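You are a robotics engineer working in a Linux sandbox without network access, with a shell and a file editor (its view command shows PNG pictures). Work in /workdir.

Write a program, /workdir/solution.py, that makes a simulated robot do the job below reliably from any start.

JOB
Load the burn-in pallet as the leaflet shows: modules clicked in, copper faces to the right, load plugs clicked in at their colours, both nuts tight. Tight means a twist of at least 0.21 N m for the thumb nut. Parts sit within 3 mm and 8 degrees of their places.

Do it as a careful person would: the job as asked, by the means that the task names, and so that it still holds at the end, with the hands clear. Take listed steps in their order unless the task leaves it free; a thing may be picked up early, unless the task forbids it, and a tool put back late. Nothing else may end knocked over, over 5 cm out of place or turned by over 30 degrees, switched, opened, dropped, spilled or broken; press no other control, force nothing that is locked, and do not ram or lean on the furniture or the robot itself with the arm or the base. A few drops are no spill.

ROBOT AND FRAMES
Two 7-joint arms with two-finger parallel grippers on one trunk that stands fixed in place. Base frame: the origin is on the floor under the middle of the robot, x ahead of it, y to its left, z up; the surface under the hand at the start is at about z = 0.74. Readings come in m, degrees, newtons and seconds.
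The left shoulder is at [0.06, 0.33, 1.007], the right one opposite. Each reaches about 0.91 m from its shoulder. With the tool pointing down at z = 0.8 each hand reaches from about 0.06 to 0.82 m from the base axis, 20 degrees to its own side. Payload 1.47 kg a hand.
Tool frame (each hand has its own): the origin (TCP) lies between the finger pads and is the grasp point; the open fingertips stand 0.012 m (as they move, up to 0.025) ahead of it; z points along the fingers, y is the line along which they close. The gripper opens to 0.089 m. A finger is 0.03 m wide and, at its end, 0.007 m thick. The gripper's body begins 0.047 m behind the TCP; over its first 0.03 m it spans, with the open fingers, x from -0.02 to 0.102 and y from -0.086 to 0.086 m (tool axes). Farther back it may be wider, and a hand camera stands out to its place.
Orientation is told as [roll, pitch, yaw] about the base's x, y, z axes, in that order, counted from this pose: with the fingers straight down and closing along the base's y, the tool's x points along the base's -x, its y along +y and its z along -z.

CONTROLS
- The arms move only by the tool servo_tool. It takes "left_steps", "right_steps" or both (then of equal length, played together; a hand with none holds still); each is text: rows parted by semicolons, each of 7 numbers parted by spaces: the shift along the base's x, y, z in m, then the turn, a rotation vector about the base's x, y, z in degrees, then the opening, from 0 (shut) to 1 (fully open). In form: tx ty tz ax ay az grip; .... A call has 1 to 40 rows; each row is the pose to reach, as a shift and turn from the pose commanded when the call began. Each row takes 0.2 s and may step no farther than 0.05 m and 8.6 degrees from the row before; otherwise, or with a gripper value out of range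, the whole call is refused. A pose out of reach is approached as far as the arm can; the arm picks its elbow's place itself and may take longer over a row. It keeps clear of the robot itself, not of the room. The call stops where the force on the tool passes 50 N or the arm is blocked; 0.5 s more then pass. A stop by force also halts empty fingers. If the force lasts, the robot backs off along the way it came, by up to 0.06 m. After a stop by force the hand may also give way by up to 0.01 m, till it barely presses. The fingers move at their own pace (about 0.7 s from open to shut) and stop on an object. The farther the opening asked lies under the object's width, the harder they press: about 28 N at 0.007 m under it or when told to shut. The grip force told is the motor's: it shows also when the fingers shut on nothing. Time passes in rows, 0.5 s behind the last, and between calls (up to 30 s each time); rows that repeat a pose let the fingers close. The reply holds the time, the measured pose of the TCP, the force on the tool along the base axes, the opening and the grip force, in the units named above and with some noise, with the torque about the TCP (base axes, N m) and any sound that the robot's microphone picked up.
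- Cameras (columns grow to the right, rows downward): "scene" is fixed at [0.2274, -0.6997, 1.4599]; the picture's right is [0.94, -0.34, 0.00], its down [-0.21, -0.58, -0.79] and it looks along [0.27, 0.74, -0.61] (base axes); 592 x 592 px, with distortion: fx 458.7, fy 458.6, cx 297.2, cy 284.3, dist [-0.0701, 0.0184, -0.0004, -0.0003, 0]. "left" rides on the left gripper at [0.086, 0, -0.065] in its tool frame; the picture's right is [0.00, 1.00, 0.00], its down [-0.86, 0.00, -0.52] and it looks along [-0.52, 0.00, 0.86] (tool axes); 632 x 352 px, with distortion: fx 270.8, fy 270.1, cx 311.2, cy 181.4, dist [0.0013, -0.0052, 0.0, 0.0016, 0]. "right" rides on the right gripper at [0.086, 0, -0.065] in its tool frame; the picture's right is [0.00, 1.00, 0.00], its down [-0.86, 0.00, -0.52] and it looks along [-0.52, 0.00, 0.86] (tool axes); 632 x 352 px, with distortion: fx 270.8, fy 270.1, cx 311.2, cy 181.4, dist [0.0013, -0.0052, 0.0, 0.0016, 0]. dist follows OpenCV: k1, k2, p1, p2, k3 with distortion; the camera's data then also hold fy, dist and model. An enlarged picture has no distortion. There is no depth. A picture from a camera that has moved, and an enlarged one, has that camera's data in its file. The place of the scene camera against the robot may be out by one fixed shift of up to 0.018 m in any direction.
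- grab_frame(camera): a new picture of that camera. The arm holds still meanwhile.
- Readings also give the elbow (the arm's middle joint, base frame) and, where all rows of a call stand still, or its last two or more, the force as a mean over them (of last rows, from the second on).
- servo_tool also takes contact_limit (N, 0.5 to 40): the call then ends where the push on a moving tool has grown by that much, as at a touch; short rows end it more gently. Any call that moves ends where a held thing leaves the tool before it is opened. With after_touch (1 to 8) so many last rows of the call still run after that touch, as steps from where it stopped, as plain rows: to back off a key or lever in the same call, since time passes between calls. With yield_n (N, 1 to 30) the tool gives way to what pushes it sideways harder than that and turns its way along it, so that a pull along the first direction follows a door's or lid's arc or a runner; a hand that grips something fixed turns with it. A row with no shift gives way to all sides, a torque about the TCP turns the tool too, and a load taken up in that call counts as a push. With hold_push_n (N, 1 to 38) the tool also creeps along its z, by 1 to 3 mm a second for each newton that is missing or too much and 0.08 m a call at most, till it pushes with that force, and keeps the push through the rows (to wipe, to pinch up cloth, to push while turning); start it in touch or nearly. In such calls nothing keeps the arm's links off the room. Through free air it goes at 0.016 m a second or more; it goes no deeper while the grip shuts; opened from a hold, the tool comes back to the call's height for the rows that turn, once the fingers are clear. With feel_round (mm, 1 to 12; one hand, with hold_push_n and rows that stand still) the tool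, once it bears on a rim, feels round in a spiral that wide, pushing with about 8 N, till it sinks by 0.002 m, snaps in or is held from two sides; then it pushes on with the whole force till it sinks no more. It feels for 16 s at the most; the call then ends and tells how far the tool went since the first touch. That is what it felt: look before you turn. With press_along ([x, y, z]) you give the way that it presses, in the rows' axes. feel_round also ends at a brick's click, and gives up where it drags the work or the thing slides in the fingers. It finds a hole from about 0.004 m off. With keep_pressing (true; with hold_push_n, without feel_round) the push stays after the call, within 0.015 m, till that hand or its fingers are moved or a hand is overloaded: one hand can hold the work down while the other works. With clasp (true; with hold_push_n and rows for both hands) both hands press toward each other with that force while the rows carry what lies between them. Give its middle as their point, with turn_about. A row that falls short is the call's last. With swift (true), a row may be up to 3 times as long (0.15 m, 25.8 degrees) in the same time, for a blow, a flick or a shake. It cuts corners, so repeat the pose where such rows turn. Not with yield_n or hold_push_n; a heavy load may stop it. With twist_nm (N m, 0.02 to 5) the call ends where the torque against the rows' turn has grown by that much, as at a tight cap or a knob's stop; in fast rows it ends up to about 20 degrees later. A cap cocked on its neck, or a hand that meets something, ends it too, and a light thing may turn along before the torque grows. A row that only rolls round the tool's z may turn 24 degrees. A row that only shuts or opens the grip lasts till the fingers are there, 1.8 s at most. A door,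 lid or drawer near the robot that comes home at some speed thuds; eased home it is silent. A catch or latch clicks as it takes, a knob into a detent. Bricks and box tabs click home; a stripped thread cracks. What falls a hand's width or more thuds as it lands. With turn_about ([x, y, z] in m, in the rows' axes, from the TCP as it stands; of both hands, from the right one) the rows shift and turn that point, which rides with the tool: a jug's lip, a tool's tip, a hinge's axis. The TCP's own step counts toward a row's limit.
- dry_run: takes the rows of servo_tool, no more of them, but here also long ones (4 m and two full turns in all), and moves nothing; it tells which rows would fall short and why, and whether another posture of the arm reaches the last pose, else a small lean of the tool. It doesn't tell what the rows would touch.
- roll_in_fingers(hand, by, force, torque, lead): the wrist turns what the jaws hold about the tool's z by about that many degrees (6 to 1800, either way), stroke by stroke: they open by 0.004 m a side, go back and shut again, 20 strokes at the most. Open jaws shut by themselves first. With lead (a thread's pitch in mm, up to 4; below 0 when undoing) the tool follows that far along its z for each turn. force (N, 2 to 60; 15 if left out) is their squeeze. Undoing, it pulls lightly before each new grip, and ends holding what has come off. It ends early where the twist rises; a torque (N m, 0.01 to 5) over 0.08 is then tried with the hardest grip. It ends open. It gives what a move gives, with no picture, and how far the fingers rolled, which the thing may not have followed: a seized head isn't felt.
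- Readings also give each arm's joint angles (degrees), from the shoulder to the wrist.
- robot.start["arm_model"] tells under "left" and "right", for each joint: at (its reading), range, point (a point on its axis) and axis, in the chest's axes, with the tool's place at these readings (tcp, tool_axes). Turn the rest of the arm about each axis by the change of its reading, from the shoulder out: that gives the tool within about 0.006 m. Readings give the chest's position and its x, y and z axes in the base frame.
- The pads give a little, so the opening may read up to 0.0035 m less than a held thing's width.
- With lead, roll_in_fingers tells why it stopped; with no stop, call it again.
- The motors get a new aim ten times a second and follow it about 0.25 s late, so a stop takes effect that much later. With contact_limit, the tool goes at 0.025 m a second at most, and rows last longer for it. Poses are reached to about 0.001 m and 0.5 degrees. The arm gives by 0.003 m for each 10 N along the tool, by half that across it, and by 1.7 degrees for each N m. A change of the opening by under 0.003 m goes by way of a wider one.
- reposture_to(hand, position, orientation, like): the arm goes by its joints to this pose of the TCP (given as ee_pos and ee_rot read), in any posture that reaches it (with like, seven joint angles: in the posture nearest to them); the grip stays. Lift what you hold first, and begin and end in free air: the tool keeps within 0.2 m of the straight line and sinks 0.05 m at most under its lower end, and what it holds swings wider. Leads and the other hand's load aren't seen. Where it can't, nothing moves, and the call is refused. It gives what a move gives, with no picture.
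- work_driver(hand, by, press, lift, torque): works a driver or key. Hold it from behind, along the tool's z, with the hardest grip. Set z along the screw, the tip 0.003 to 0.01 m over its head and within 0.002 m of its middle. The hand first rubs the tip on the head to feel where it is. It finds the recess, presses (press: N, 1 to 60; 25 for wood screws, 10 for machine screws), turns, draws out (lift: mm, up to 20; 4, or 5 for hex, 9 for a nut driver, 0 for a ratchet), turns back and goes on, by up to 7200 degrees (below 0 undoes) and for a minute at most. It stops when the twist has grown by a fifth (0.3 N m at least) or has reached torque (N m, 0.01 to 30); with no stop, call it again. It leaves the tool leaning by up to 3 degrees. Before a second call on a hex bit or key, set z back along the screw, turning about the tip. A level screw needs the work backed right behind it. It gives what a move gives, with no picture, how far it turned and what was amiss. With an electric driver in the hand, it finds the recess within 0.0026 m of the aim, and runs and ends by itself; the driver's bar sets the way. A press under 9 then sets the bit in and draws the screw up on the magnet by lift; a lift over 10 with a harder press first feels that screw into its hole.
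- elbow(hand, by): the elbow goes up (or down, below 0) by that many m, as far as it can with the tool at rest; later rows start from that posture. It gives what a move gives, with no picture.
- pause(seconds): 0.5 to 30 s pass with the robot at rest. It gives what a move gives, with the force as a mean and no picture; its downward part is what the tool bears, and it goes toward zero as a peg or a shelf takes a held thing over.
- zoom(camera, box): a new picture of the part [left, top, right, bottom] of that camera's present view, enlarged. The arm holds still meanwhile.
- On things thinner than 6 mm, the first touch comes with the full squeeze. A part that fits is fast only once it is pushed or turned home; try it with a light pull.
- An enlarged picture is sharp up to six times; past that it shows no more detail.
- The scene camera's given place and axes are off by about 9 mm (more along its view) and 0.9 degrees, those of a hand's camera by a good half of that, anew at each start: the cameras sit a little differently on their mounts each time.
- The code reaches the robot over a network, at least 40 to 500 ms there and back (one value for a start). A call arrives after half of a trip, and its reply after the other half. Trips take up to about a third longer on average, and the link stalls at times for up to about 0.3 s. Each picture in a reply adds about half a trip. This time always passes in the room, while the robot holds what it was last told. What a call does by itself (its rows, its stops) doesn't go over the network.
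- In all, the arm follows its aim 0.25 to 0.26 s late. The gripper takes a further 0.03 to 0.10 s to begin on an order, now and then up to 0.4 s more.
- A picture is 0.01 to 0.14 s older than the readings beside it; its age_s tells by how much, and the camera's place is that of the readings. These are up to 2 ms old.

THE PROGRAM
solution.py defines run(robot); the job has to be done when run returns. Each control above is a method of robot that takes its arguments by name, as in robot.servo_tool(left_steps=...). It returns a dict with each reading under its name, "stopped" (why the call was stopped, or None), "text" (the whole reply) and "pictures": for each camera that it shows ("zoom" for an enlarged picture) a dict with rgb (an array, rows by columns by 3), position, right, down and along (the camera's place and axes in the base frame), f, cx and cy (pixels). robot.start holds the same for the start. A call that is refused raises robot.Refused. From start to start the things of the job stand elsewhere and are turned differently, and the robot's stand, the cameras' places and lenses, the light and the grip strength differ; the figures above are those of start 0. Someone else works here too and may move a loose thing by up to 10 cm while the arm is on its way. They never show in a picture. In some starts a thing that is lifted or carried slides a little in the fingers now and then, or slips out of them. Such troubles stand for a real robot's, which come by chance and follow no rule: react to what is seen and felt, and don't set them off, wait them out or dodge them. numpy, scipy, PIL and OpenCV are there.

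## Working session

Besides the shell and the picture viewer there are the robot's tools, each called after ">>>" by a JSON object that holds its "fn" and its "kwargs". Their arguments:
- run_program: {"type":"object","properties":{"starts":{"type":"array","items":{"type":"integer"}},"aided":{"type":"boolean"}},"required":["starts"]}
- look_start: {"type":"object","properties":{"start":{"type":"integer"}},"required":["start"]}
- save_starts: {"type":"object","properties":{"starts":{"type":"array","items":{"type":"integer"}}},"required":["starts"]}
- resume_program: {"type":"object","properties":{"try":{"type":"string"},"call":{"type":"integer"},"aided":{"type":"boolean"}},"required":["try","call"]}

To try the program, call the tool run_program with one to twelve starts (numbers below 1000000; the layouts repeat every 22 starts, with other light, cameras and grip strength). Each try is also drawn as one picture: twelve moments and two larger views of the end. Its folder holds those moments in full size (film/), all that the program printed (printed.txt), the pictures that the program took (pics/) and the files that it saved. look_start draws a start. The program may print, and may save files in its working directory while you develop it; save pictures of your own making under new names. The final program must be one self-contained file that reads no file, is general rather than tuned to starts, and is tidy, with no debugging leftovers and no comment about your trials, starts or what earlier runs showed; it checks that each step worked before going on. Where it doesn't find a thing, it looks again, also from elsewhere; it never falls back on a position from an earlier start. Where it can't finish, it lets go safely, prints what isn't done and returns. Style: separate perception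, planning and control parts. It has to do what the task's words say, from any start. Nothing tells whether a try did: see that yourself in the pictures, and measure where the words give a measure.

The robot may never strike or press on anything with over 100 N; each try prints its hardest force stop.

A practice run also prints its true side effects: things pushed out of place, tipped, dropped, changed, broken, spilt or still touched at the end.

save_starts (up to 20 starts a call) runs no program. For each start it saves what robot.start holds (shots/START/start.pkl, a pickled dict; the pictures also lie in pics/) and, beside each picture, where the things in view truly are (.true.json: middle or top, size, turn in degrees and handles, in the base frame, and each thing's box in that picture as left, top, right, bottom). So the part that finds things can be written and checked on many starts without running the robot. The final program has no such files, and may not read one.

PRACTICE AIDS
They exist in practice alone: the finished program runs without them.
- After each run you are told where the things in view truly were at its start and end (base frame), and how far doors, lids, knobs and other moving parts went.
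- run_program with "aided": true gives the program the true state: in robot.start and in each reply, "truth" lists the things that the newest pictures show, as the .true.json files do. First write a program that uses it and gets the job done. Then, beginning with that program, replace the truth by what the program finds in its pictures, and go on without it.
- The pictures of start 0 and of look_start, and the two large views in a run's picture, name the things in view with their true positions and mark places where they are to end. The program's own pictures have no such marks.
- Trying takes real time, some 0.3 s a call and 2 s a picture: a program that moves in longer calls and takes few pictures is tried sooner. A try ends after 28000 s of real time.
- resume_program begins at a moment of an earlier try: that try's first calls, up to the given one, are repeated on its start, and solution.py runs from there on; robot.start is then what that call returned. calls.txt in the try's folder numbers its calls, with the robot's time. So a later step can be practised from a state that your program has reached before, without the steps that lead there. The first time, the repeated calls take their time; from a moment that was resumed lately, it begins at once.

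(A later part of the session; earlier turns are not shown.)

```bash
cd /workdir; cat src/34_detect.py src/36_bench.py
```

```text
# =============================================================================
# Perception: finding things
# =============================================================================

AREA = ((0.15, -0.75), (1.05, 0.85))


class Chart:
    """A square grid over a piece of the bench; rows run along x, columns along y."""

    def __init__(self, low, high, cell):
        self.low, self.cell = np.array(low[:2], float), cell
        self.shape = tuple(np.int32(np.ceil((np.array(high[:2]) - self.low) / cell)))

    def cells(self, points):
        return (np.asarray(points)[..., :2] - self.low) / self.cell

    def places(self, cells):
        return self.low + np.asarray(cells) * self.cell

    def lookup(self, values, points):
        rows, columns = np.moveaxis(np.clip(np.int32(self.cells(points) + 0.5), 0, np.array(self.shape) - 1), -1, 0)
        return values[rows, columns]

    def points(self):
        return self.places(np.dstack(np.indices(self.shape)))

    def draw(self, values, corners, value, margin):
        """Fill the convex outline of some corners, grown by a margin."""
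        outline = cv2.convexHull(np.int32(16 * self.cells(corners)[:, ::-1]))
        cv2.fillConvexPoly(values, outline, value, shift=4)
        cv2.polylines(values, [outline], True, value, max(1, round(2 * margin / self.cell)), shift=4)

    def flatten(self, view, image, height, border=cv2.BORDER_REPLICATE):
        """An image of a view, laid onto a level plane."""
        inverse = view.pose.inverse()
        lens = np.array([(view.f, 0, view.centre[0]), (0, view.f, view.centre[1]), (0, 0, 1)])
        plane = np.column_stack([self.cell * inverse.R[:, 1], self.cell * inverse.R[:, 0], inverse((*self.low, height))])
        flags = cv2.INTER_LINEAR | cv2.WARP_INVERSE_MAP
        return cv2.warpPerspective(image, lens @ plane, self.shape[::-1], flags=flags, borderMode=border)

    def marked(self, view, mask, height):
        """The cells of a level plane that lie well inside a mask of a view."""
        return cv2.erode(self.flatten(view, np.uint8(mask), height, cv2.BORDER_CONSTANT), np.ones((3, 3))) > 0

    def edge_directions(self, views, height):
        """The direction across edges on a level plane, as a complex number of twice the angle, fused over views."""
        total, weight = np.zeros(self.shape, np.complex64), np.zeros(self.shape, np.float32)
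        for view in views:
            flat = self.flatten(view, cv2.GaussianBlur(np.float32(view.rgb), None, 0.7), height)
            gx, gy = cv2.Sobel(flat, -1, 0, 1, scale=1 / 8), cv2.Sobel(flat, -1, 1, 0, scale=1 / 8)
            xx, yy, xy = (cv2.transform(product, np.ones((1, 3))) for product in (gx * gx, gy * gy, gx * gy))
            seen = self.marked(view, view.clear, height)
            total += (xx - yy + 2j * xy) * seen / (xx + yy + 3 * (2 * WEAK_EDGE) ** 2)
            weight += seen
        return total / (weight + 0.2)


class Matcher:
    """Slides patterns of weighted cells over a chart's values."""

    def __init__(self, values):
        self.shape = values.shape
        self.spectrum = fft.fft2(np.complex64(values), [fft.next_fast_len(count + 40) for count in self.shape])

    def match(self, cells, weights):
        pattern = np.zeros_like(self.spectrum)
        np.add.at(pattern, tuple((np.int32(np.round(cells[:, :2])) % pattern.shape).T), weights)
        return fft.ifft2(self.spectrum * fft.fft2(pattern).conj()).real[:self.shape[0], :self.shape[1]]


def disc(radius):
    return cv2.getStructuringElement(cv2.MORPH_ELLIPSE, (2 * int(radius) + 1,) * 2)


def outline_from_above(kind, rest):
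    """A resting thing's pose about the middle of its top, and that top's edge points, directions and height."""
    pose = kind.resting(rest, 0, 0, 0, 0)
    points, tangents, *_ = kind.shape.edges_from(pose.inverse()(100 * Z_AXIS))
    points, tangents = pose(points), tangents @ pose.R.T
    height = np.median(points[:, 2])
    level, near = (np.abs(points[:, 2] - height) < limit for limit in (0.002, 0.01))
    middle = (points[level].min(axis=0) + points[level].max(axis=0)) / 2 * (1, 1, 0)
    return pose.shifted(-middle), points[near] - middle, np.arctan2(tangents[near, 1], tangents[near, 0]), height


def candidates(kind, rest, views, chart, floor, allowed, count):
    """Places where the edges in the pictures match the top of a resting thing: its poses there, turned each way."""
    pose, points, directions, height = outline_from_above(kind, rest)
    edges = Matcher(chart.edge_directions(views, floor + height))
    yaws = np.linspace(0, 180, min(int(kind.shape.radius / chart.cell) + 8, 60), endpoint=False)
    turns = (0, 90, 180, 270) if kind in (PLUG, SINK) else (0, 180)
    if kind.is_round and abs(rest[2, 2]) > 0.5:
        yaws = turns = [0.0]
    elif kind is PLUG:
        yaws = np.hstack([yaws, yaws + 180])
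    best, best_yaw = np.zeros(chart.shape, np.float32), np.zeros(chart.shape)
    for yaw in yaws:
        across = -np.exp(2j * (directions + np.radians(yaw)))
        score = edges.match(points @ turn(Z_AXIS, yaw).T / chart.cell, across / len(across))
        best_yaw[score > best], best = yaw, np.maximum(score, best)
    best *= allowed
    peaks = np.argwhere((best == ndimage.maximum_filter(best, 9)) & (best > 0.12))
    peaks = peaks[np.argsort(-best[tuple(peaks.T)])[:count]]
    return [[flat_pose(*chart.places(cell), floor, best_yaw[tuple(cell)] + more) * pose for more in turns]
            for cell in peaks]


def views_of(point, views, count):
    """The few views that show a point best."""
    views = [view for view in views if view.sees(point[None])[0]]
    return sorted(views, key=lambda view: np.linalg.norm(view.pose.p - point))[:count]


def settle_on_edges(kind, pose, views, covers=(), shift=0.008, degrees=8.0):
    """The nearby pose, at the same height, that best fits the pictures; and how well it does."""
    if kind.is_round and abs(pose.R[2, 2]) > 0.5:
        degrees = 0.0
    freedom = slack((shift, shift, 0), (0, 0, min(degrees, np.degrees(1.5 * shift / kind.shape.radius))))
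    pose = fit_shape(kind.shape, search_shape(kind.shape, pose, views, freedom, covers), views, freedom, covers=covers)
    return pose, likeness(kind.shape, pose, views, covers)


def detect(kind, rest, views, chart, floor, allowed, count):
    """Likely poses of a kind of thing, each with its likeness."""
    found = []
    for poses in candidates(kind, rest, views, chart, floor, allowed, 25 * count):
        near = views_of(poses[0](kind.middle), views, 4)
        poses = [pose for pose in poses if near and tone_support(kind.shape, pose, near) > 0.4]
        if poses:
            pose, match = max((settle_on_edges(kind, pose, near) for pose in poses), key=lambda fit: fit[1])
            found.append((pose, match * (0.8 if len(near) == 1 else 1.0)))
        if len(found) >= 2 * count + 3:
            break
    return sorted(found, key=lambda fit: -fit[1])


def guess_pallet(views, floor):
    """Where a rectangle of the pallet's size holds the most green: its pose, turned either way."""
    chart, height = Chart(*AREA, 0.004), floor + BOARD_TOP * MM
    green = sum(np.float32(chart.marked(view, has_tone(view.hsv, "green") & view.clear, height)) for view in views)
    seen = sum(np.float32(chart.marked(view, view.clear, height)) for view in views)
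    share, guesses = Matcher(np.minimum(2 * green / np.maximum(seen, 1), 1)), []
    points = np.array(list(grid(range(-188, 189, 4), range(-104, 105, 4), [0])))
    weights = np.where((np.abs(points) < PALLET.high).all(axis=1), 1.0, -1.0)
    for yaw in range(0, 180, 2):
        score = share.match(points @ turn(Z_AXIS, yaw).T * MM / chart.cell, weights)
        guesses.append((score.max(), *chart.places(np.unravel_index(score.argmax(), score.shape)), yaw))
    _, x, y, yaw = max(guesses)
    return [flat_pose(x, y, floor, yaw + more) for more in (0, 180)]


def calibrate(guesses, close_views, other_views):
    """Correct a camera's mount on the pallet; returns the pallet's pose and how well it fits."""
    fits = []
    for guess in guesses:
        close_views[0].camera.mount = Pose()
        pose = search_shape(PALLET.shape, guess, close_views[:1], slack((0.016, 0.016, 0), (0, 0, 3)))
        for views, reaches in ((close_views, (12, 10, 8, 6, 6, 4, 4, 3, 2, 2)), (close_views + other_views, (2, 1.5, 1))):
            pose = fit_shape(PALLET.shape, pose, views, slack((0.02, 0.02, 0.005), (0, 0, 5)), reaches,
                             mount_freedom=slack((0.005,) * 3, (0.6,) * 3))
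        fits.append((edge_support(PALLET.shape, pose, close_views), pose, close_views[0].camera.mount))
    support, pose, close_views[0].camera.mount = max(fits, key=lambda fit: fit[0])
    return pose, support


def colour_votes(points, views, covers):
    """How often the points show each of the plugs' colours."""
    seen = [(view, points[view.sees(points, covers)]) for view in views]
    hsv = np.vstack([np.zeros((1, 3))] + [view.colours_at(spots) for view, spots in seen if len(spots)])
    return np.array([has_tone(hsv, colour).mean() for colour in COLOURS])


def read_labels(pallet, views):
    """The socket that belongs to each colour, from the labels on the pallet."""
    labels = [pallet(np.array(list(grid((x - 10, x, x + 10), (LABEL_Y - 2,), (BOARD_TOP,)))) * MM) for x in SLOT_X]
    votes = np.array([colour_votes(label, views, [(pallet, PALLET.shape.solids)]) for label in labels])
    return {COLOURS[colour]: SLOT_X[socket] for socket, colour in zip(*linear_sum_assignment(-votes))}


def plug_colour(pose, views):
    points = np.vstack([pose(PLUG.shape.spots_from(pose.inverse()(view.pose.p))[0]) for view in views])
    return COLOURS[colour_votes(points, views, [(pose, PLUG.shape.solids)]).argmax()]
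# =============================================================================
# Perception: the state of the bench
# =============================================================================

ROUGH_FLOOR = 0.74
CHART, FINE_CHART = Chart(*AREA, 0.002), Chart(*AREA, 0.001)
CLUTTER_LEVELS = np.arange(0.0, 0.081, 0.01)
LEAFLET_SLOPE, LEAFLET_TOP, LEAFLET_SKEW = 1.74, 0.27, 0.035
SURE, DOUBTFUL = 0.5, 0.35


class Bench:
    """Where the known things are, and how high everything else stands above the bench."""

    def __init__(self, pallet, sockets):
        self.floor, self.sockets = pallet.p[2], sockets
        self.pallet = Thing(PALLET, pallet)
        self.things = [self.pallet]
        self.surface = np.zeros(CHART.shape, bool)
        self.leaflets, self.clutter = np.zeros((2, *CHART.shape), np.float32)

    def of_kind(self, kind):
        return [thing for thing in self.things if thing.kind is kind]

    def loose(self, kind):
        return [thing for thing in self.of_kind(kind) if thing.holder is not self.pallet]

    def missing(self):
        return [kind for kind, count in {RACK: 1, **PARTS}.items() if len(self.of_kind(kind)) < count]

    def put(self, thing, pose):
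        """Note a thing's new pose, and that of all it holds."""
        for held in self.things:
            if held.holder is thing:
                held.pose = pose * thing.pose.inverse() * held.pose
        thing.pose = pose

    def forget(self, thing):
        self.things = [other for other in self.things if thing not in (other, other.holder)]

    def covers(self, thing):
        """The things that may hide a thing from a camera."""
        near = [other for other in self.things if other is not thing
                and np.linalg.norm(other.middle - thing.middle) < 0.06 + other.kind.shape.radius + thing.kind.shape.radius]
        return [(other.pose, other.kind.shape.solids) for other in near]

    def relief(self, margin, without=(), clutter=True):
        """The height above the bench of whatever stands at each cell of the fine chart, grown by a margin."""
        pieces = [thing.pose(piece) for thing in self.things if thing not in without for piece in thing.kind.pieces]
        heights = np.zeros(FINE_CHART.shape, np.float32)
        for corners in sorted(pieces, key=lambda corners: corners[:, 2].max()):
            FINE_CHART.draw(heights, corners, corners[:, 2].max() - self.floor + margin, margin)
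        rest = cv2.dilate(np.maximum(self.leaflets, self.clutter * clutter), disc(margin / CHART.cell))
        return np.maximum(heights, cv2.resize(rest + margin * (rest > 0), FINE_CHART.shape[::-1]))

    def free_spots(self, without):
        """For each cell of the chart, how far the bare bench reaches around it."""
        bare = self.surface & (self.relief(0.0, without)[::2, ::2] == 0)
        return cv2.distanceTransform(np.uint8(bare), cv2.DIST_L2, 5) * CHART.cell

    def map_surface(self, views):
        """Find how far the bench reaches, and the leaflets that lean on it."""
        bare = np.any([CHART.marked(view, has_tone(view.hsv, "bench") & view.clear, self.floor) for view in views], axis=0)
        rows, columns = (np.flatnonzero(bare.sum(axis=axis) * CHART.cell > 0.25) for axis in (1, 0))
        self.surface[rows[0]:rows[-1], columns[0]:columns[-1]] = True
        white = sum(np.int32(CHART.marked(view, has_tone(view.hsv, "white") & view.clear, self.floor)) for view in views)
        seen = sum(np.int32(CHART.marked(view, view.clear, self.floor)) for view in views)
        paper = np.uint8((2 * white >= seen) & (seen > 0) & self.surface & ~bare & (self.relief(0.0)[::2, ::2] == 0))
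        for outline in cv2.findContours(cv2.morphologyEx(paper, cv2.MORPH_OPEN, disc(1)), cv2.RETR_EXTERNAL, 1)[0]:
            if min(cv2.minAreaRect(outline)[1]) * CHART.cell > 0.04 and outline[:, 0, 1].max() > rows[-1] - 10:
                card = cv2.fillConvexPoly(np.zeros(CHART.shape, np.uint8), cv2.convexHull(outline), 1)
                card[outline[:, 0, 1].min() + int(LEAFLET_SKEW / CHART.cell):] = 0
                behind_foot = np.cumsum(np.maximum.accumulate(card, axis=0), axis=0, dtype=np.float32) * CHART.cell
                self.leaflets = np.maximum(self.leaflets, np.minimum(LEAFLET_SLOPE * behind_foot, LEAFLET_TOP))

    def unexplained(self, view, relief):
        """The pixels of a view that show neither the bare bench nor anything in a relief."""
        pixels = np.dstack(np.meshgrid(*(np.arange(2, count, 4) for count in view.size)))
        known = ~CHART.lookup(self.surface, view.lift(pixels, self.floor))
        for height in np.arange(0.002, min(LEAFLET_TOP, view.pose.p[2] - self.floor), 0.006):
            known |= FINE_CHART.lookup(relief, view.lift(pixels, self.floor + height)) > height
        known = cv2.resize(np.uint8(known), tuple(view.size), interpolation=cv2.INTER_NEAREST) > 0
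        return view.clear & ~known & ~has_tone(view.hsv, "bench")

    def map_clutter(self, views):
        """Carve out the things that belong to no known kind, where the views show the bench."""
        relief = self.relief(0.005, clutter=False)
        masks = [(view, has_tone(view.hsv, "bench") & view.clear, self.unexplained(view, relief)) for view in views]
        standing = np.any([CHART.marked(view, odd, self.floor) for view, _, odd in masks], axis=0)
        heights = np.zeros(CHART.shape, np.float32)
        for level in CLUTTER_LEVELS:
            standing &= ~np.any([CHART.marked(view, bare, self.floor + level) for view, bare, _ in masks], axis=0)
            standing = cv2.morphologyEx(np.uint8(standing), cv2.MORPH_OPEN, disc(1)) > 0
            heights[standing] = level + CLUTTER_LEVELS[1]
        seen = sum(np.int32(CHART.marked(view, view.clear, self.floor)) for view in views)
        self.clutter = np.where(seen >= 2, heights, np.maximum(heights, self.clutter))

    def confirm(self, thing, views):
        """Refit a thing to the views; False if they show that it is no longer there."""
        covers = self.covers(thing)
        pose, match = settle_on_edges(thing.kind, thing.pose, views, covers, shift=0.004, degrees=4.0)
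        if match > DOUBTFUL:
            self.put(thing, pose)
        return match > DOUBTFUL

    def add(self, found):
        """Take in the likeliest of the things found, as far as they are missing and leave each other room."""
        for match, thing in sorted(found, key=lambda entry: -entry[0]):
            taken = any(thing.overlaps(other) and other is not thing.holder for other in self.things)
            twice = thing.colour and any(other.colour == thing.colour for other in self.things)
            if match > SURE and thing.kind in self.missing() and not taken and not twice:
                self.things.append(thing)

    def search(self, views, low=AREA[0], high=AREA[1], tipped=False):
        """Look for the missing things in a part of the bench: lying as usual, or tipped."""
        chart = Chart(np.maximum(low, AREA[0]), np.minimum(high, AREA[1]), CHART.cell)
        points = chart.points()
        allowed = CHART.lookup(self.surface, points) & (FINE_CHART.lookup(self.relief(0.0, clutter=False), points) == 0)
        found = []
        for kind in self.missing():
            count = PARTS.get(kind, 1) - len(self.of_kind(kind))
            for rest in kind.rests[1:] if tipped else kind.rests[:1]:
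                for pose, match in detect(kind, rest, views, chart, self.floor, allowed, count):
                    colour = plug_colour(pose, views_of(pose.p, views, 4)) if kind is PLUG else ""
                    found.append((match, Thing(kind, pose, colour)))
        self.add(found)
        self.add(self.racked_plugs(views))
        return found

    def racked_plugs(self, views):
        for rack, y in grid(self.of_kind(RACK), RACK_Y):
            plug = Thing(PLUG, rack.pose * Pose(np.array([0, y, RACK_TOP]) * MM), holder=rack)
            near = views_of(plug.middle, views, 4)
            if near:
                plug.pose, match = settle_on_edges(PLUG, plug.pose, near, self.covers(plug), shift=0.002)
                plug.colour = plug_colour(plug.pose, near)
                yield match, plug
```

```bash
cd /workdir; cat src/40_kinematics.py src/42_grasps.py src/44_plans.py
```

```text
# =============================================================================
# Planning: what the arms can reach
# =============================================================================

TOOL_DOWN = np.diag([-1.0, 1.0, -1.0])
SHOULDER = {"left": np.array([0.06, 0.33, 1.007]), "right": np.array([0.06, -0.33, 1.007])}
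JOINT_SIGN = {"left": np.array([-1, 1, -1, 1, -1, 1, -1]), "right": np.ones(7)}
UPPER_ARM = np.array([0.0525, 0.0, 0.293])
FOREARM = np.array([-0.0775, 0.0, 0.3425])
WRIST_TO_TCP = np.array([-0.076, 0.0, 0.2468])
LONGEST_REACH = 0.641
JOINT_LOW = np.array([-165, -100, -165, 30, -120, -80, -160])
JOINT_HIGH = np.array([165, 105, 165, 172, 120, 160, 160])
LAST_JOINT_TRIALS = np.arange(-160.0, 161.0, 8.0)


def tool_rotation(yaw, tilt=0.0):
    """Fingers down, turned by yaw, then leaned by tilt so that the camera side rises."""
    return turn(Z_AXIS, yaw) @ turn(Y_AXIS, tilt) @ TOOL_DOWN


def _stacked_turn(axis, radians):
    i, j = ((1, 2), (2, 0), (0, 1))[axis]
    matrix = np.zeros(np.shape(radians) + (3, 3))
    matrix[..., axis, axis] = 1.0
    matrix[..., i, i] = matrix[..., j, j] = np.cos(radians)
    matrix[..., j, i] = np.sin(radians)
    matrix[..., i, j] = -np.sin(radians)
    return matrix


def best_postures(hand, poses):
    """For each tool pose the easiest posture and its strain, which is infinite where there is none."""
    R = np.array([pose.R for pose in poses]) @ np.diag([-1.0, -1.0, 1.0])
    p = np.array([pose.p for pose in poses]) - SHOULDER[hand]
    q7 = np.radians(LAST_JOINT_TRIALS)
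    R6 = R[:, None] @ _stacked_turn(2, -q7)
    wrist = p[:, None] - R6 @ WRIST_TO_TCP
    reach = np.linalg.norm(wrist, axis=2)
    a, b = np.linalg.norm(UPPER_ARM), np.linalg.norm(FOREARM)
    straight = np.arctan2(UPPER_ARM[0], UPPER_ARM[2]) - np.arctan2(FOREARM[0], FOREARM[2])
    q4 = straight + np.arccos(np.clip((reach ** 2 - a * a - b * b) / (2 * a * b), -1, 1))
    in_forearm = _stacked_turn(1, -q4) @ UPPER_ARM + FOREARM
    in_wrist = np.einsum("nkij,nki->nkj", R6, wrist)
    sine = -in_wrist[..., 1] / in_forearm[..., 0]
    q5 = np.arcsin(np.clip(sine, -1, 1))
    q6 = np.arctan2(in_forearm[..., 0] * np.cos(q5), in_forearm[..., 2])
    q6 -= np.arctan2(in_wrist[..., 0], in_wrist[..., 2])
    R3 = R6 @ _stacked_turn(1, -q6) @ _stacked_turn(2, -q5) @ _stacked_turn(1, -q4)
    q1, q3 = np.arctan2(R3[..., 1, 2], R3[..., 0, 2]), np.arctan2(R3[..., 2, 1], -R3[..., 2, 0])
    q2 = np.arccos(np.clip(R3[..., 2, 2], -1, 1))
    flip = np.abs(q3) > np.pi / 2
    q = np.stack([q1 + np.pi * flip, np.where(flip, -q2, q2), q3 + np.pi * flip, q4, q5, q6, q7 + 0 * q1], axis=2)
    q = wrap(np.degrees(q))
    elbow_height = (R3 @ UPPER_ARM)[..., 2]
    elbow_up = unit(R3 @ UPPER_ARM - wrist * (np.einsum("nki,nki->nk", R3 @ UPPER_ARM, wrist) / reach ** 2)[..., None])
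    valid = (reach < LONGEST_REACH) & (np.abs(sine) < 0.98) & ((q > JOINT_LOW) & (q < JOINT_HIGH)).all(axis=2)
    valid &= (elbow_height > -0.06) & (wrist[..., 2] > -0.16)
    strain = (1 - elbow_up[..., 2]) + 0.5 * (q[..., 4] / 90) ** 2 + 0.3 * (q[..., 6] / 160) ** 4
    strain += (np.maximum(reach - 0.59, 0) / 0.033) ** 2 + (np.maximum(q[..., 3] - 150, 0) / 20) ** 2
    strain = np.where(valid, strain, np.inf)
    best, rows = strain.argmin(axis=1), np.arange(len(poses))
    return q[rows, best] * JOINT_SIGN[hand], strain[rows, best]


def split_rotation(R):
    """A tool rotation as a lean from straight down (a rotation vector, radians) and a spin in degrees."""
    axis = np.cross(-Z_AXIS, R[:, 2])
    lean = unit(axis) * np.arctan2(np.linalg.norm(axis), -R[2, 2])
    return lean, Pose(R=Rotation.from_rotvec(-lean).as_matrix() @ R @ TOOL_DOWN).yaw


def bearing(hand, point):
    """The direction from a shoulder to a point, in degrees."""
    x, y, _ = point - SHOULDER[hand]
    return np.degrees(np.arctan2(y, x))


def wrist_bearing(hand, pose):
    return bearing(hand, pose.p - WRIST_TO_TCP[2] * pose.R[:, 2])


def wrist_spin(hand, pose, last_joint):
    """The tool's spin, unwrapped so that it agrees with an angle of the arm's last joint."""
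    expected = wrist_bearing(hand, pose) + 180.0 - last_joint * JOINT_SIGN[hand][6]
    return expected + wrap(split_rotation(pose.R)[1] - expected)


def swing_path(hand, start, last_joint, goal):
    """Poses along a straight line, spun the way round that keeps the last joint inside its range."""
    goal_joints, strain = best_postures(hand, [goal])
    spin_from = wrist_spin(hand, start, last_joint)
    spin_to = wrist_spin(hand, goal, goal_joints[0, 6] if np.isfinite(strain[0]) else 0.0)
    lean_from, lean_to = split_rotation(start.R)[0], split_rotation(goal.R)[0]
    swing = abs(spin_to - spin_from) + np.degrees(np.linalg.norm(lean_to - lean_from))
    steps = int(np.ceil(max(swing / 8.0, start.gap(goal)[0] / 0.046, 1)))
    path = []
    for s in np.linspace(0, 1, steps + 1)[1:]:
        lean = Rotation.from_rotvec(lean_from + s * (lean_to - lean_from)).as_matrix()
        path.append(Pose(start.p + s * (goal.p - start.p), lean @ tool_rotation(spin_from + s * (spin_to - spin_from))))
    return path
# =============================================================================
# Planning: grasps
# =============================================================================

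GRIPPER_BODY = np.array([((-22, -53, -80), (31, 53, -45)), ((-38, -55, -170), (38, 55, -80)),
                         ((78, -14, -100), (100, 14, -66)), ((95, -14, -95), (108, 14, -76)),
                         ((31, -14, -125), (90, 14, -88)), ((-57, -30, -118), (-33, 30, -82)),
                         ((-38, -38, -230), (38, 38, -170))]) * MM
WRIST_SWEEP = 0.131
PAD_HALF_WIDTH, PAD_LENGTH, OVER_BENCH = 15.5, 26.0, 2.5


@dataclass(frozen=True)
class Pinch:
    """Where the fingers may pinch a part: the closing axis; the box between the pads (mm); whether the
    hold is good for putting the part in, only for carrying it, or only for sliding it over the bench;
    and the axes that may be upright when it is picked up or put down."""
    axis: int
    low: tuple
    high: tuple
    use: str = "fit"
    uprights: tuple = (0, 1, 2)


PINCHES = {
    MODULE: (Pinch(0, (-10, -22, 4), (10, 22, 42)), Pinch(2, (-10, -22, 0), (10, 22, 42), "carry")),
    SINK: (Pinch(1, (-19, -20.4, 34), (19, 20.4, 54)), Pinch(0, (-19, -20, 20), (19, 20, 54), "carry")),
    PLUG: (Pinch(0, (-16, -8, 0), (16, 8, 28)), Pinch(1, (-16, -8, 0), (16, 8, 28)),
           *(Pinch(2, (x - 4, -2, -14), (x + 4, 2, 28), "carry", (1,)) for x in PIN_X)),
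    SLEEVE: (Pinch(1, (-3, -11, 0), (3, 11, 66)),),
    BAR: tuple(Pinch(1, (x - 22, -14, 0), (x + 22, 14, 12), "slide" if x else "fit") for x in range(-140, 141, 70)),
    NUT: (Pinch(1, (-3, -15, 2), (3, 15, 18)),),
}


def shell(boxes, spacing):
    """Points all over the faces of boxes."""
    faces = []
    for low, high in boxes:
        ticks = [np.linspace(a, b, int(np.ceil((b - a) / spacing)) + 1) for a, b in zip(low, high)]
        points = np.stack(np.meshgrid(*ticks), axis=-1).reshape(-1, 3)
        faces.append(points[((points == low) | (points == high)).any(axis=1)])
    return np.vstack(faces)


@lru_cache
def body_points():
    wrist = [ring(60) * radius - z * Z_AXIS for radius, z in ((0.09, 0.19), (0.12, 0.215), (WRIST_SWEEP, 0.25))]
    return np.vstack([shell(GRIPPER_BODY[[0, 2, 3]], 0.009), shell(GRIPPER_BODY[[1, 4, 5, 6]], 0.016), *wrist])


@lru_cache(maxsize=64)
def hand_points(opening, width):
    """The surface of a hand whose fingers shut from an opening to a width, in the tool frame."""
    pads = finger_boxes(width)
    return np.vstack([body_points(), shell(finger_boxes(opening), 0.008), shell(pads[[0, len(pads) // 2]], 0.008)])


@dataclass(eq=False)
class Grip:
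    """One way of turning the hand to a part, with all the bites that it can take there, the best first."""
    R: np.ndarray
    bites: np.ndarray
    costs: np.ndarray
    width: float
    use: str = "fit"

    def grasp(self, bite=0):
        """The tool's pose in the part's frame."""
        return Pose(self.bites[bite], self.R)


def rate_bites(kind, pinch, R):
    """Places for the fingertips (mm) that leave room for whatever the part rests on: how much of the part
    the pads cover there, and what pinching it off centre costs."""
    middle = np.add(pinch.low, pinch.high) / 2
    ticks = [[middle[k]] if k == pinch.axis else np.arange(pinch.low[k] + 0.5, pinch.high[k]) for k in range(3)]
    face = np.array(list(grid(*ticks))) - middle
    local = face @ R
    tips = np.array(list(grid(np.arange(-22, 23, 2.0), [0], local[:, 2].min() + np.arange(4, 38, 1 + len(face) // 900))))
    reach = middle + tips @ R.T + PAD_HALF_WIDTH * np.abs(R[:, 0]) * np.sign(R[:, 2])
    bounds = np.where(R[:, 2] > 0, kind.high, (*kind.low[:2], pinch.low[2]))
    inside = ((bounds - reach) * np.sign(R[:, 2]) > OVER_BENCH) | (np.abs(R[:, 2]) < 0.3)
    tips = tips[inside[:, pinch.uprights].all(axis=1)]
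    behind = tips[:, None, 2] - local[:, 2]
    covered = (np.abs(local[:, 0] - tips[:, None, 0]) < PAD_HALF_WIDTH - 1) & (behind > 0) & (behind < PAD_LENGTH)
    cover = covered.sum(axis=1)
    centres = covered @ face / np.maximum(cover, 1)[:, None]
    lever, aside = np.linalg.norm(centres[:, :2], axis=1), centres @ R[:, 0] - tips[:, 0]
    return middle + tips @ R.T, cover, (lever / 4) ** 2 + (aside / 10) ** 2 + 0.01 * (tips[:, 2] - local[:, 2].min())


@lru_cache
def grips_of(kind):
    """All the grips on a kind of part, ten degrees apart."""
    grips = []
    for pinch in PINCHES[kind]:
        width, turns = (pinch.high[pinch.axis] - pinch.low[pinch.axis]) * MM, []
        for side, angle in grid(SIDES, range(0, 360, 10)):
            closing = side * np.eye(3)[pinch.axis]
            approach = turn(closing, angle) @ (X_AXIS if pinch.axis == 2 else -Z_AXIS)
            turns.append(np.column_stack([np.cross(closing, approach), closing, approach]))
        rated = [rate_bites(kind, pinch, R) for R in turns]
        most = max(cover.max(initial=0) for _, cover, _ in rated)
        for R, (tips, cover, costs) in zip(turns, rated):
            costs = costs + 3 * (1 - cover / most) ** 2 + (pinch.use != "fit")
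            order = np.flatnonzero((cover > 0.2 * most) & (costs < 5))
            order = order[np.argsort(costs[order])]
            order = np.hstack([order[:20], order[20::1 + len(order) // 25]])
            bites = tips[order] * MM - fingertip(width) * R[:, 2]
            body = (body_points() @ R.T + bites[:, None]) / MM
            free = ~((body > np.subtract(kind.low, 8)) & (body < np.add(kind.high, 8))).all(axis=2).any(axis=1)
            if free.any():
                grips.append(Grip(R, bites[free], costs[order][free], width, pinch.use))
    return grips
# =============================================================================
# Planning: carrying a part from place to place
# =============================================================================

# The gap between open pad and part, the margin kept from everything else, and the cost of making do with them.
CLEARANCES = ((0.008, 0.005, 0.0), (0.005, 0.004, 0.5), (0.003, 0.002, 1.5))
HOVER, ROUTE_MARGIN = 0.03, 0.014
LEANS = (0, -7, 7, -14, 14)
HANDY_SPOT = np.array([0.42, 0.0])
RELAY_COST = 5.0


@dataclass
class Stop:
    """One end of a carry: the poses of part and tool, and how wide the fingers open there."""
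    part: Pose
    tool: Pose
    opening: float
    lean: float


@dataclass
class Carry:
    hand: str
    grasp: Pose
    width: float
    pick: Stop
    place: Stop
    cost: float
    use: str


def tilt_of(R):
    return np.degrees(np.arccos(np.clip(-R[2, 2], -1, 1)))


def sinking(points, relief, floor):
    """How deep the deepest of some points lies in a relief."""
    return (np.maximum(FINE_CHART.lookup(relief, points), 0.9 * OVER_BENCH * MM) + floor - points[..., 2]).max(axis=-1)


class Site:
    """A place for a part, and what it costs to hold the part there with each grip."""

    def __init__(self, kind, pose, reliefs, floor, fitting=None, leans=(0,)):
        self.kind, self.pose, self.reliefs, self.floor, self.fitting = kind, pose, reliefs, floor, fitting
        self.ways = list(grid(kind.twin_poses(pose) if kind.is_round or fitting else [pose], leans))
        self.grips, self._levels = grips_of(kind), {}

    def tool(self, way, grasp):
        """The tool's pose for a grasp, leaning sideways about the fingertips if that way does."""
        pose, lean = self.ways[way]
        tool = pose * grasp
        return tool.turned(turn(np.cross(tool.R[:, 1], Z_AXIS), lean), tool(0.018 * Z_AXIS)) if lean else tool

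    def opening(self, way, width, level):
        return width + 2 * CLEARANCES[level][0] + 0.0005 * abs(self.ways[way][1])

    def rate(self, grasps):
        """For each hand, way and grasp the cost of strain and tilt."""
        most, easy = (self.fitting.tilt + 3, 0.7 * self.fitting.tilt + 3) if self.fitting else (72, 50)
        upward = np.array([pose.R[2] for pose, _ in self.ways])
        level = np.abs(upward @ np.array([grasp.R[:, 1] for grasp in grasps]).T) < 0.2
        tilts = np.degrees(np.arccos(np.clip(-upward @ np.array([grasp.R[:, 2] for grasp in grasps]).T, -1, 1)))
        chosen = np.argwhere(level & (tilts < most))
        rise = HOVER + (self.fitting.entry * MM if self.fitting else HOVER)
        tools = [self.tool(way, grasps[index]).raised(rise) for way, index in chosen]
        extra = (tilts / easy) ** 2 + np.array([(lean / 8) ** 2 for _, lean in self.ways])[:, None]
        costs = {hand: np.full(tilts.shape, np.inf) for hand in SHOULDER}
        for hand in SHOULDER if tools else ():
            strain = best_postures(hand, tools)[1]
            costs[hand][tuple(chosen.T)] = np.where(strain < (2.0 if self.fitting else 4.0), strain, np.inf)
        return {hand: cost + extra for hand, cost in costs.items()}

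    @cached_property
    def strains(self):
        return self.rate([grip.grasp() for grip in self.grips])

    def levels(self, way, grip):
        """For each bite the widest of the clearances that leaves the hand room."""
        if (way, grip) not in self._levels:
            tool = self.tool(way, grip.grasp())
            shifts = (grip.bites - grip.bites[0]) @ (tool.R @ grip.R.T).T
            levels = np.full(len(shifts), len(CLEARANCES))
            for level in reversed(range(len(CLEARANCES))):
                points = tool(hand_points(self.opening(way, grip.width, level), grip.width))
                left = levels == level + 1
                levels[left] -= sinking(points + shifts[left, None], self.reliefs[level], self.floor) < 0
            self._levels[way, grip] = levels
        return self._levels[way, grip]

    def options(self, grip, strains):
        """For each bite of a grip the least cost, and the way that gives it."""
        penalties = np.array([cost for _, _, cost in CLEARANCES] + [np.inf])
        costs = np.full((len(self.ways), len(grip.bites)), np.inf)
        for way in np.argsort(strains)[:14]:
            if strains[way] + grip.costs[0] < (costs + grip.costs).min() + 0.5:
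                costs[way] = strains[way] + penalties[self.levels(way, grip)]
        return costs.min(axis=0), costs.argmin(axis=0)

    def stop(self, way, grip, bite):
        opening = self.opening(way, grip.width, self.levels(way, grip)[bite])
        return Stop(self.ways[way][0], self.tool(way, grip.grasp(bite)), opening, self.ways[way][1])

    def stop_for(self, hand, grasp, width):
        """The best stop for a part that is already held, or None."""
        grip = Grip(grasp.R, grasp.p[None], np.zeros(1), width)
        costs, ways = self.options(grip, self.rate([grasp])[hand][:, 0])
        return self.stop(ways[0], grip, 0) if np.isfinite(costs[0]) else None


def carry_bounds(start, end):
    """The least that each hand and grip could cost between two sites, in rising order."""
    uses = ("fit",) if end.fitting else ("fit", "carry")
    own = np.array([grip.costs[0] if grip.use in uses else np.inf for grip in start.grips])
    bounds = {hand: own + start.strains[hand].min(axis=0) + end.strains[hand].min(axis=0) for hand in SHOULDER}
    return sorted((bound[index], hand, index) for hand, bound in bounds.items() for index in np.flatnonzero(bound < np.inf))


def plan_carry(start, end, limit=np.inf):
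    """The cheapest carry between two sites that costs less than a limit, or None."""
    best = None
    for bound, hand, index in carry_bounds(start, end):
        if bound >= limit:
            break
        grip = start.grips[index]
        (picks, pick_ways), (places, place_ways) = (site.options(grip, site.strains[hand][:, index]) for site in (start, end))
        costs = grip.costs + picks + places
        bite = costs.argmin()
        if costs[bite] < limit:
            limit = costs[bite]
            stops = start.stop(pick_ways[bite], grip, bite), end.stop(place_ways[bite], grip, bite)
            best = Carry(hand, grip.grasp(bite), grip.width, *stops, limit, "fit" if end.fitting else "carry")
    return best


def turns_to_go(kind, R):
    """How many quarter turns in the fingers it takes to stand a part upright."""
    if any((R @ twin)[2, 2] > 0.5 for twin in kind.twins):
        return 0
    level_pinch = kind.is_round or any(pinch.axis != 2 and abs(R[2, pinch.axis]) < 0.5 for pinch in PINCHES[kind])
    return 1 if abs(R[2, 2]) < 0.5 and level_pinch else 2


class Planner:
    """Plans for one part, among all else that is on the bench."""

    def __init__(self, bench, thing):
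        self.bench, self.thing, self.kind = bench, thing, thing.kind
        self.reliefs = [bench.relief(margin, without=[thing]) for _, margin, _ in CLEARANCES]

    def site(self, pose, **options):
        return Site(self.kind, pose, self.reliefs, self.bench.floor, **options)

    def seat(self, x):
        fitting = FITTINGS[self.kind]
        return self.site(self.bench.pallet.pose * fitting.seat(x), fitting=fitting)

    def spare_sites(self, near, rests):
        """Sites on the bare bench, spread out round a point, where the part can be set down."""
        room, points = self.bench.free_spots(without=[self.thing]), CHART.points()
        merit = np.minimum(room, 0.08) - 0.12 * np.linalg.norm(points - near[:2], axis=2)
        merit[(room < 0.04) | (points[..., 0] < 0.3) | (points[..., 0] > 0.68)] = -np.inf
        outline = shell([np.array([self.kind.low, self.kind.high]) * MM], 0.02)
        for _ in range(7):
            spot = points[np.unravel_index(merit.argmax(), merit.shape)]
            merit[np.linalg.norm(points - spot, axis=2) < 0.12] = -np.inf
            for rest in rests:
                for yaw in range(0, 360, 360 if self.kind.is_round and abs(rest[2, 2]) > 0.5 else 30):
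                    pose = self.kind.resting(rest, *spot, self.bench.floor, yaw)
                    if CHART.lookup(room, pose(outline)).min() > 0.02:
                        yield self.site(pose)

    def direct(self, x, limit=np.inf):
        return plan_carry(self.site(self.thing.pose), self.seat(x), limit)

    def relay(self, x, limit=np.inf):
        """The first leg of the cheapest way to a seat over a spare site, at the cost of both legs; or None."""
        if limit < RELAY_COST + 4:
            return None
        start, end, best = self.site(self.thing.pose, leans=LEANS), self.seat(x), None
        rests = self.kind.rests if turns_to_go(self.kind, self.thing.pose.R) > 1 else self.kind.rests[:1]
        sites = self.spare_sites((self.thing.middle[:2] + end.pose.p[:2] + 2 * HANDY_SPOT) / 4, rests)
        bounds = [(site, carry_bounds(start, site), carry_bounds(site, end)) for site in sites]
        bounds = [(first[0][0] + second[0][0], first[0][0], site) for site, first, second in bounds if first and second]
        for bound, first_bound, site in sorted(bounds, key=lambda entry: entry[0])[:25]:
            second = plan_carry(site, end, limit - RELAY_COST - first_bound) if bound + RELAY_COST < limit else None
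            first = second and plan_carry(start, site, limit - RELAY_COST - second.cost)
            if first:
                first.cost += second.cost + RELAY_COST
                best, limit = first, first.cost - 0.3
        return best

    def slide(self, x, limit=np.inf):
        """The cheapest way to pull the part over the bench to where it can be lifted into a seat; or None."""
        if limit < RELAY_COST or all(grip.use != "slide" for grip in grips_of(self.kind)):
            return None
        start, end, best = self.site(self.thing.pose, leans=LEANS), self.seat(x), None
        room = self.bench.free_spots(without=[self.thing])
        outline = self.thing.pose(shell([np.array([self.kind.low, self.kind.high]) * MM], 0.01))
        least_room = min(CHART.lookup(room, outline).min(), 0.012)
        pulls = [(strains[way, index] + start.grips[index].costs[0], hand, way, start.grips[index])
                 for hand, strains in start.strains.items() for way, index in np.argwhere(strains < np.inf)]
        pulls = [pull for pull in sorted(pulls, key=lambda pull: pull[0]) if start.levels(*pull[2:])[0] < len(CLEARANCES)]
        for shift in map(np.array, grid(np.arange(-0.09, 0, 0.015), np.arange(-0.12, 0.121, 0.04), [0])):
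            if not pulls or CHART.lookup(room, outline + np.linspace(0, 1, 12)[:, None, None] * shift).min() < least_room:
                continue
            own = RELAY_COST - 2 + 5 * np.linalg.norm(shift)
            site = self.site(self.thing.pose.shifted(shift), leans=LEANS)
            for cost, hand, way, grip in pulls[:4]:
                if site.levels(way, grip)[0] < len(CLEARANCES):
                    second = plan_carry(self.site(site.pose), end, limit - cost - own)
                    if second:
                        limit = cost + own + second.cost
                        stops = start.stop(way, grip, 0), site.stop(way, grip, 0)
                        best = Carry(hand, grip.grasp(), grip.width, *stops, limit, "slide")
                    break
        return best

    def improvement(self, x, limit):
        """As a last resort, a carry that leaves the part handier and nearer to upright; or None."""
        if limit < np.inf:
            return None
        start, now = self.site(self.thing.pose, leans=LEANS), turns_to_go(self.kind, self.thing.pose.R)
        for turns in range(now + 1):
            rests = [rest for rest in self.kind.rests if turns_to_go(self.kind, rest) == turns]
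            best = None
            for site in itertools.islice(self.spare_sites(HANDY_SPOT, rests), 60):
                best = plan_carry(start, site, best.cost - 0.3 if best else np.inf) or best
            if best:
                return best
        return None

    def set_down(self, hand, grasp, width):
        """A stop on the bare bench for the part as it is held now, or None."""
        for rest in self.kind.rests:
            for site in self.spare_sites((self.thing.middle[:2] + HANDY_SPOT) / 2, [rest]):
                stop = site.stop_for(hand, grasp, width)
                if stop:
                    return stop
        return None


def plan_next(bench, things, x):
    """Which of some parts to take next toward a seat, and its carry; or None."""
    planners = [Planner(bench, thing) for thing in sorted(things, key=lambda thing: np.linalg.norm(thing.middle[:2] - HANDY_SPOT))]
    chosen, best = None, None
    for method in (Planner.direct, Planner.slide, Planner.relay, Planner.improvement):
        for planner in planners if not best or method is Planner.direct else [chosen]:
            carry = method(planner, x, best.cost if best else np.inf)
            if carry:
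                chosen, best = planner, carry
    return best and (chosen.thing, best)


def hover_over(tool, points, relief, floor, least):
    """The pose above a tool pose where all the points that ride with the tool clear a relief."""
    return tool.raised(max(least, sinking(tool(points), relief, floor) + HOVER / 2))


def plan_route(hand, start, last_joint, goal, points, relief, floor):
    """A path through free air for the points that ride with the tool: as low and straight as will do."""
    routes = []
    for rise, pull in sorted(grid((0.0, 0.03, 0.06, 0.1, 0.15), (0.0, 0.05, 0.12, 0.2)), key=sum):
        height = min(start.p[2], goal.p[2]) + rise
        first, last = (pose.raised(max(height - pose.p[2], 0)).shifted(pull * unit((SHOULDER[hand] - pose.p) * (1, 1, 0)))
                       for pose in (start, goal))
        path = [first, first, *swing_path(hand, first, last_joint, last), last, goal]
        checked = evenly_spaced([start, *path], 0.02, 8.0)
        allowed = max(0.0, *(sinking(pose(points), relief, floor) for pose in (start, goal)))
        depth = max(sinking(pose(points), relief, floor) for pose in checked) - allowed
        beyond = np.isinf(best_postures(hand, checked)[1]).mean()
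        routes.append((max(depth, 0) * 50 + beyond, len(routes), path))
        if routes[-1][0] < 0.02:
            break
    return min(routes)[2]
```

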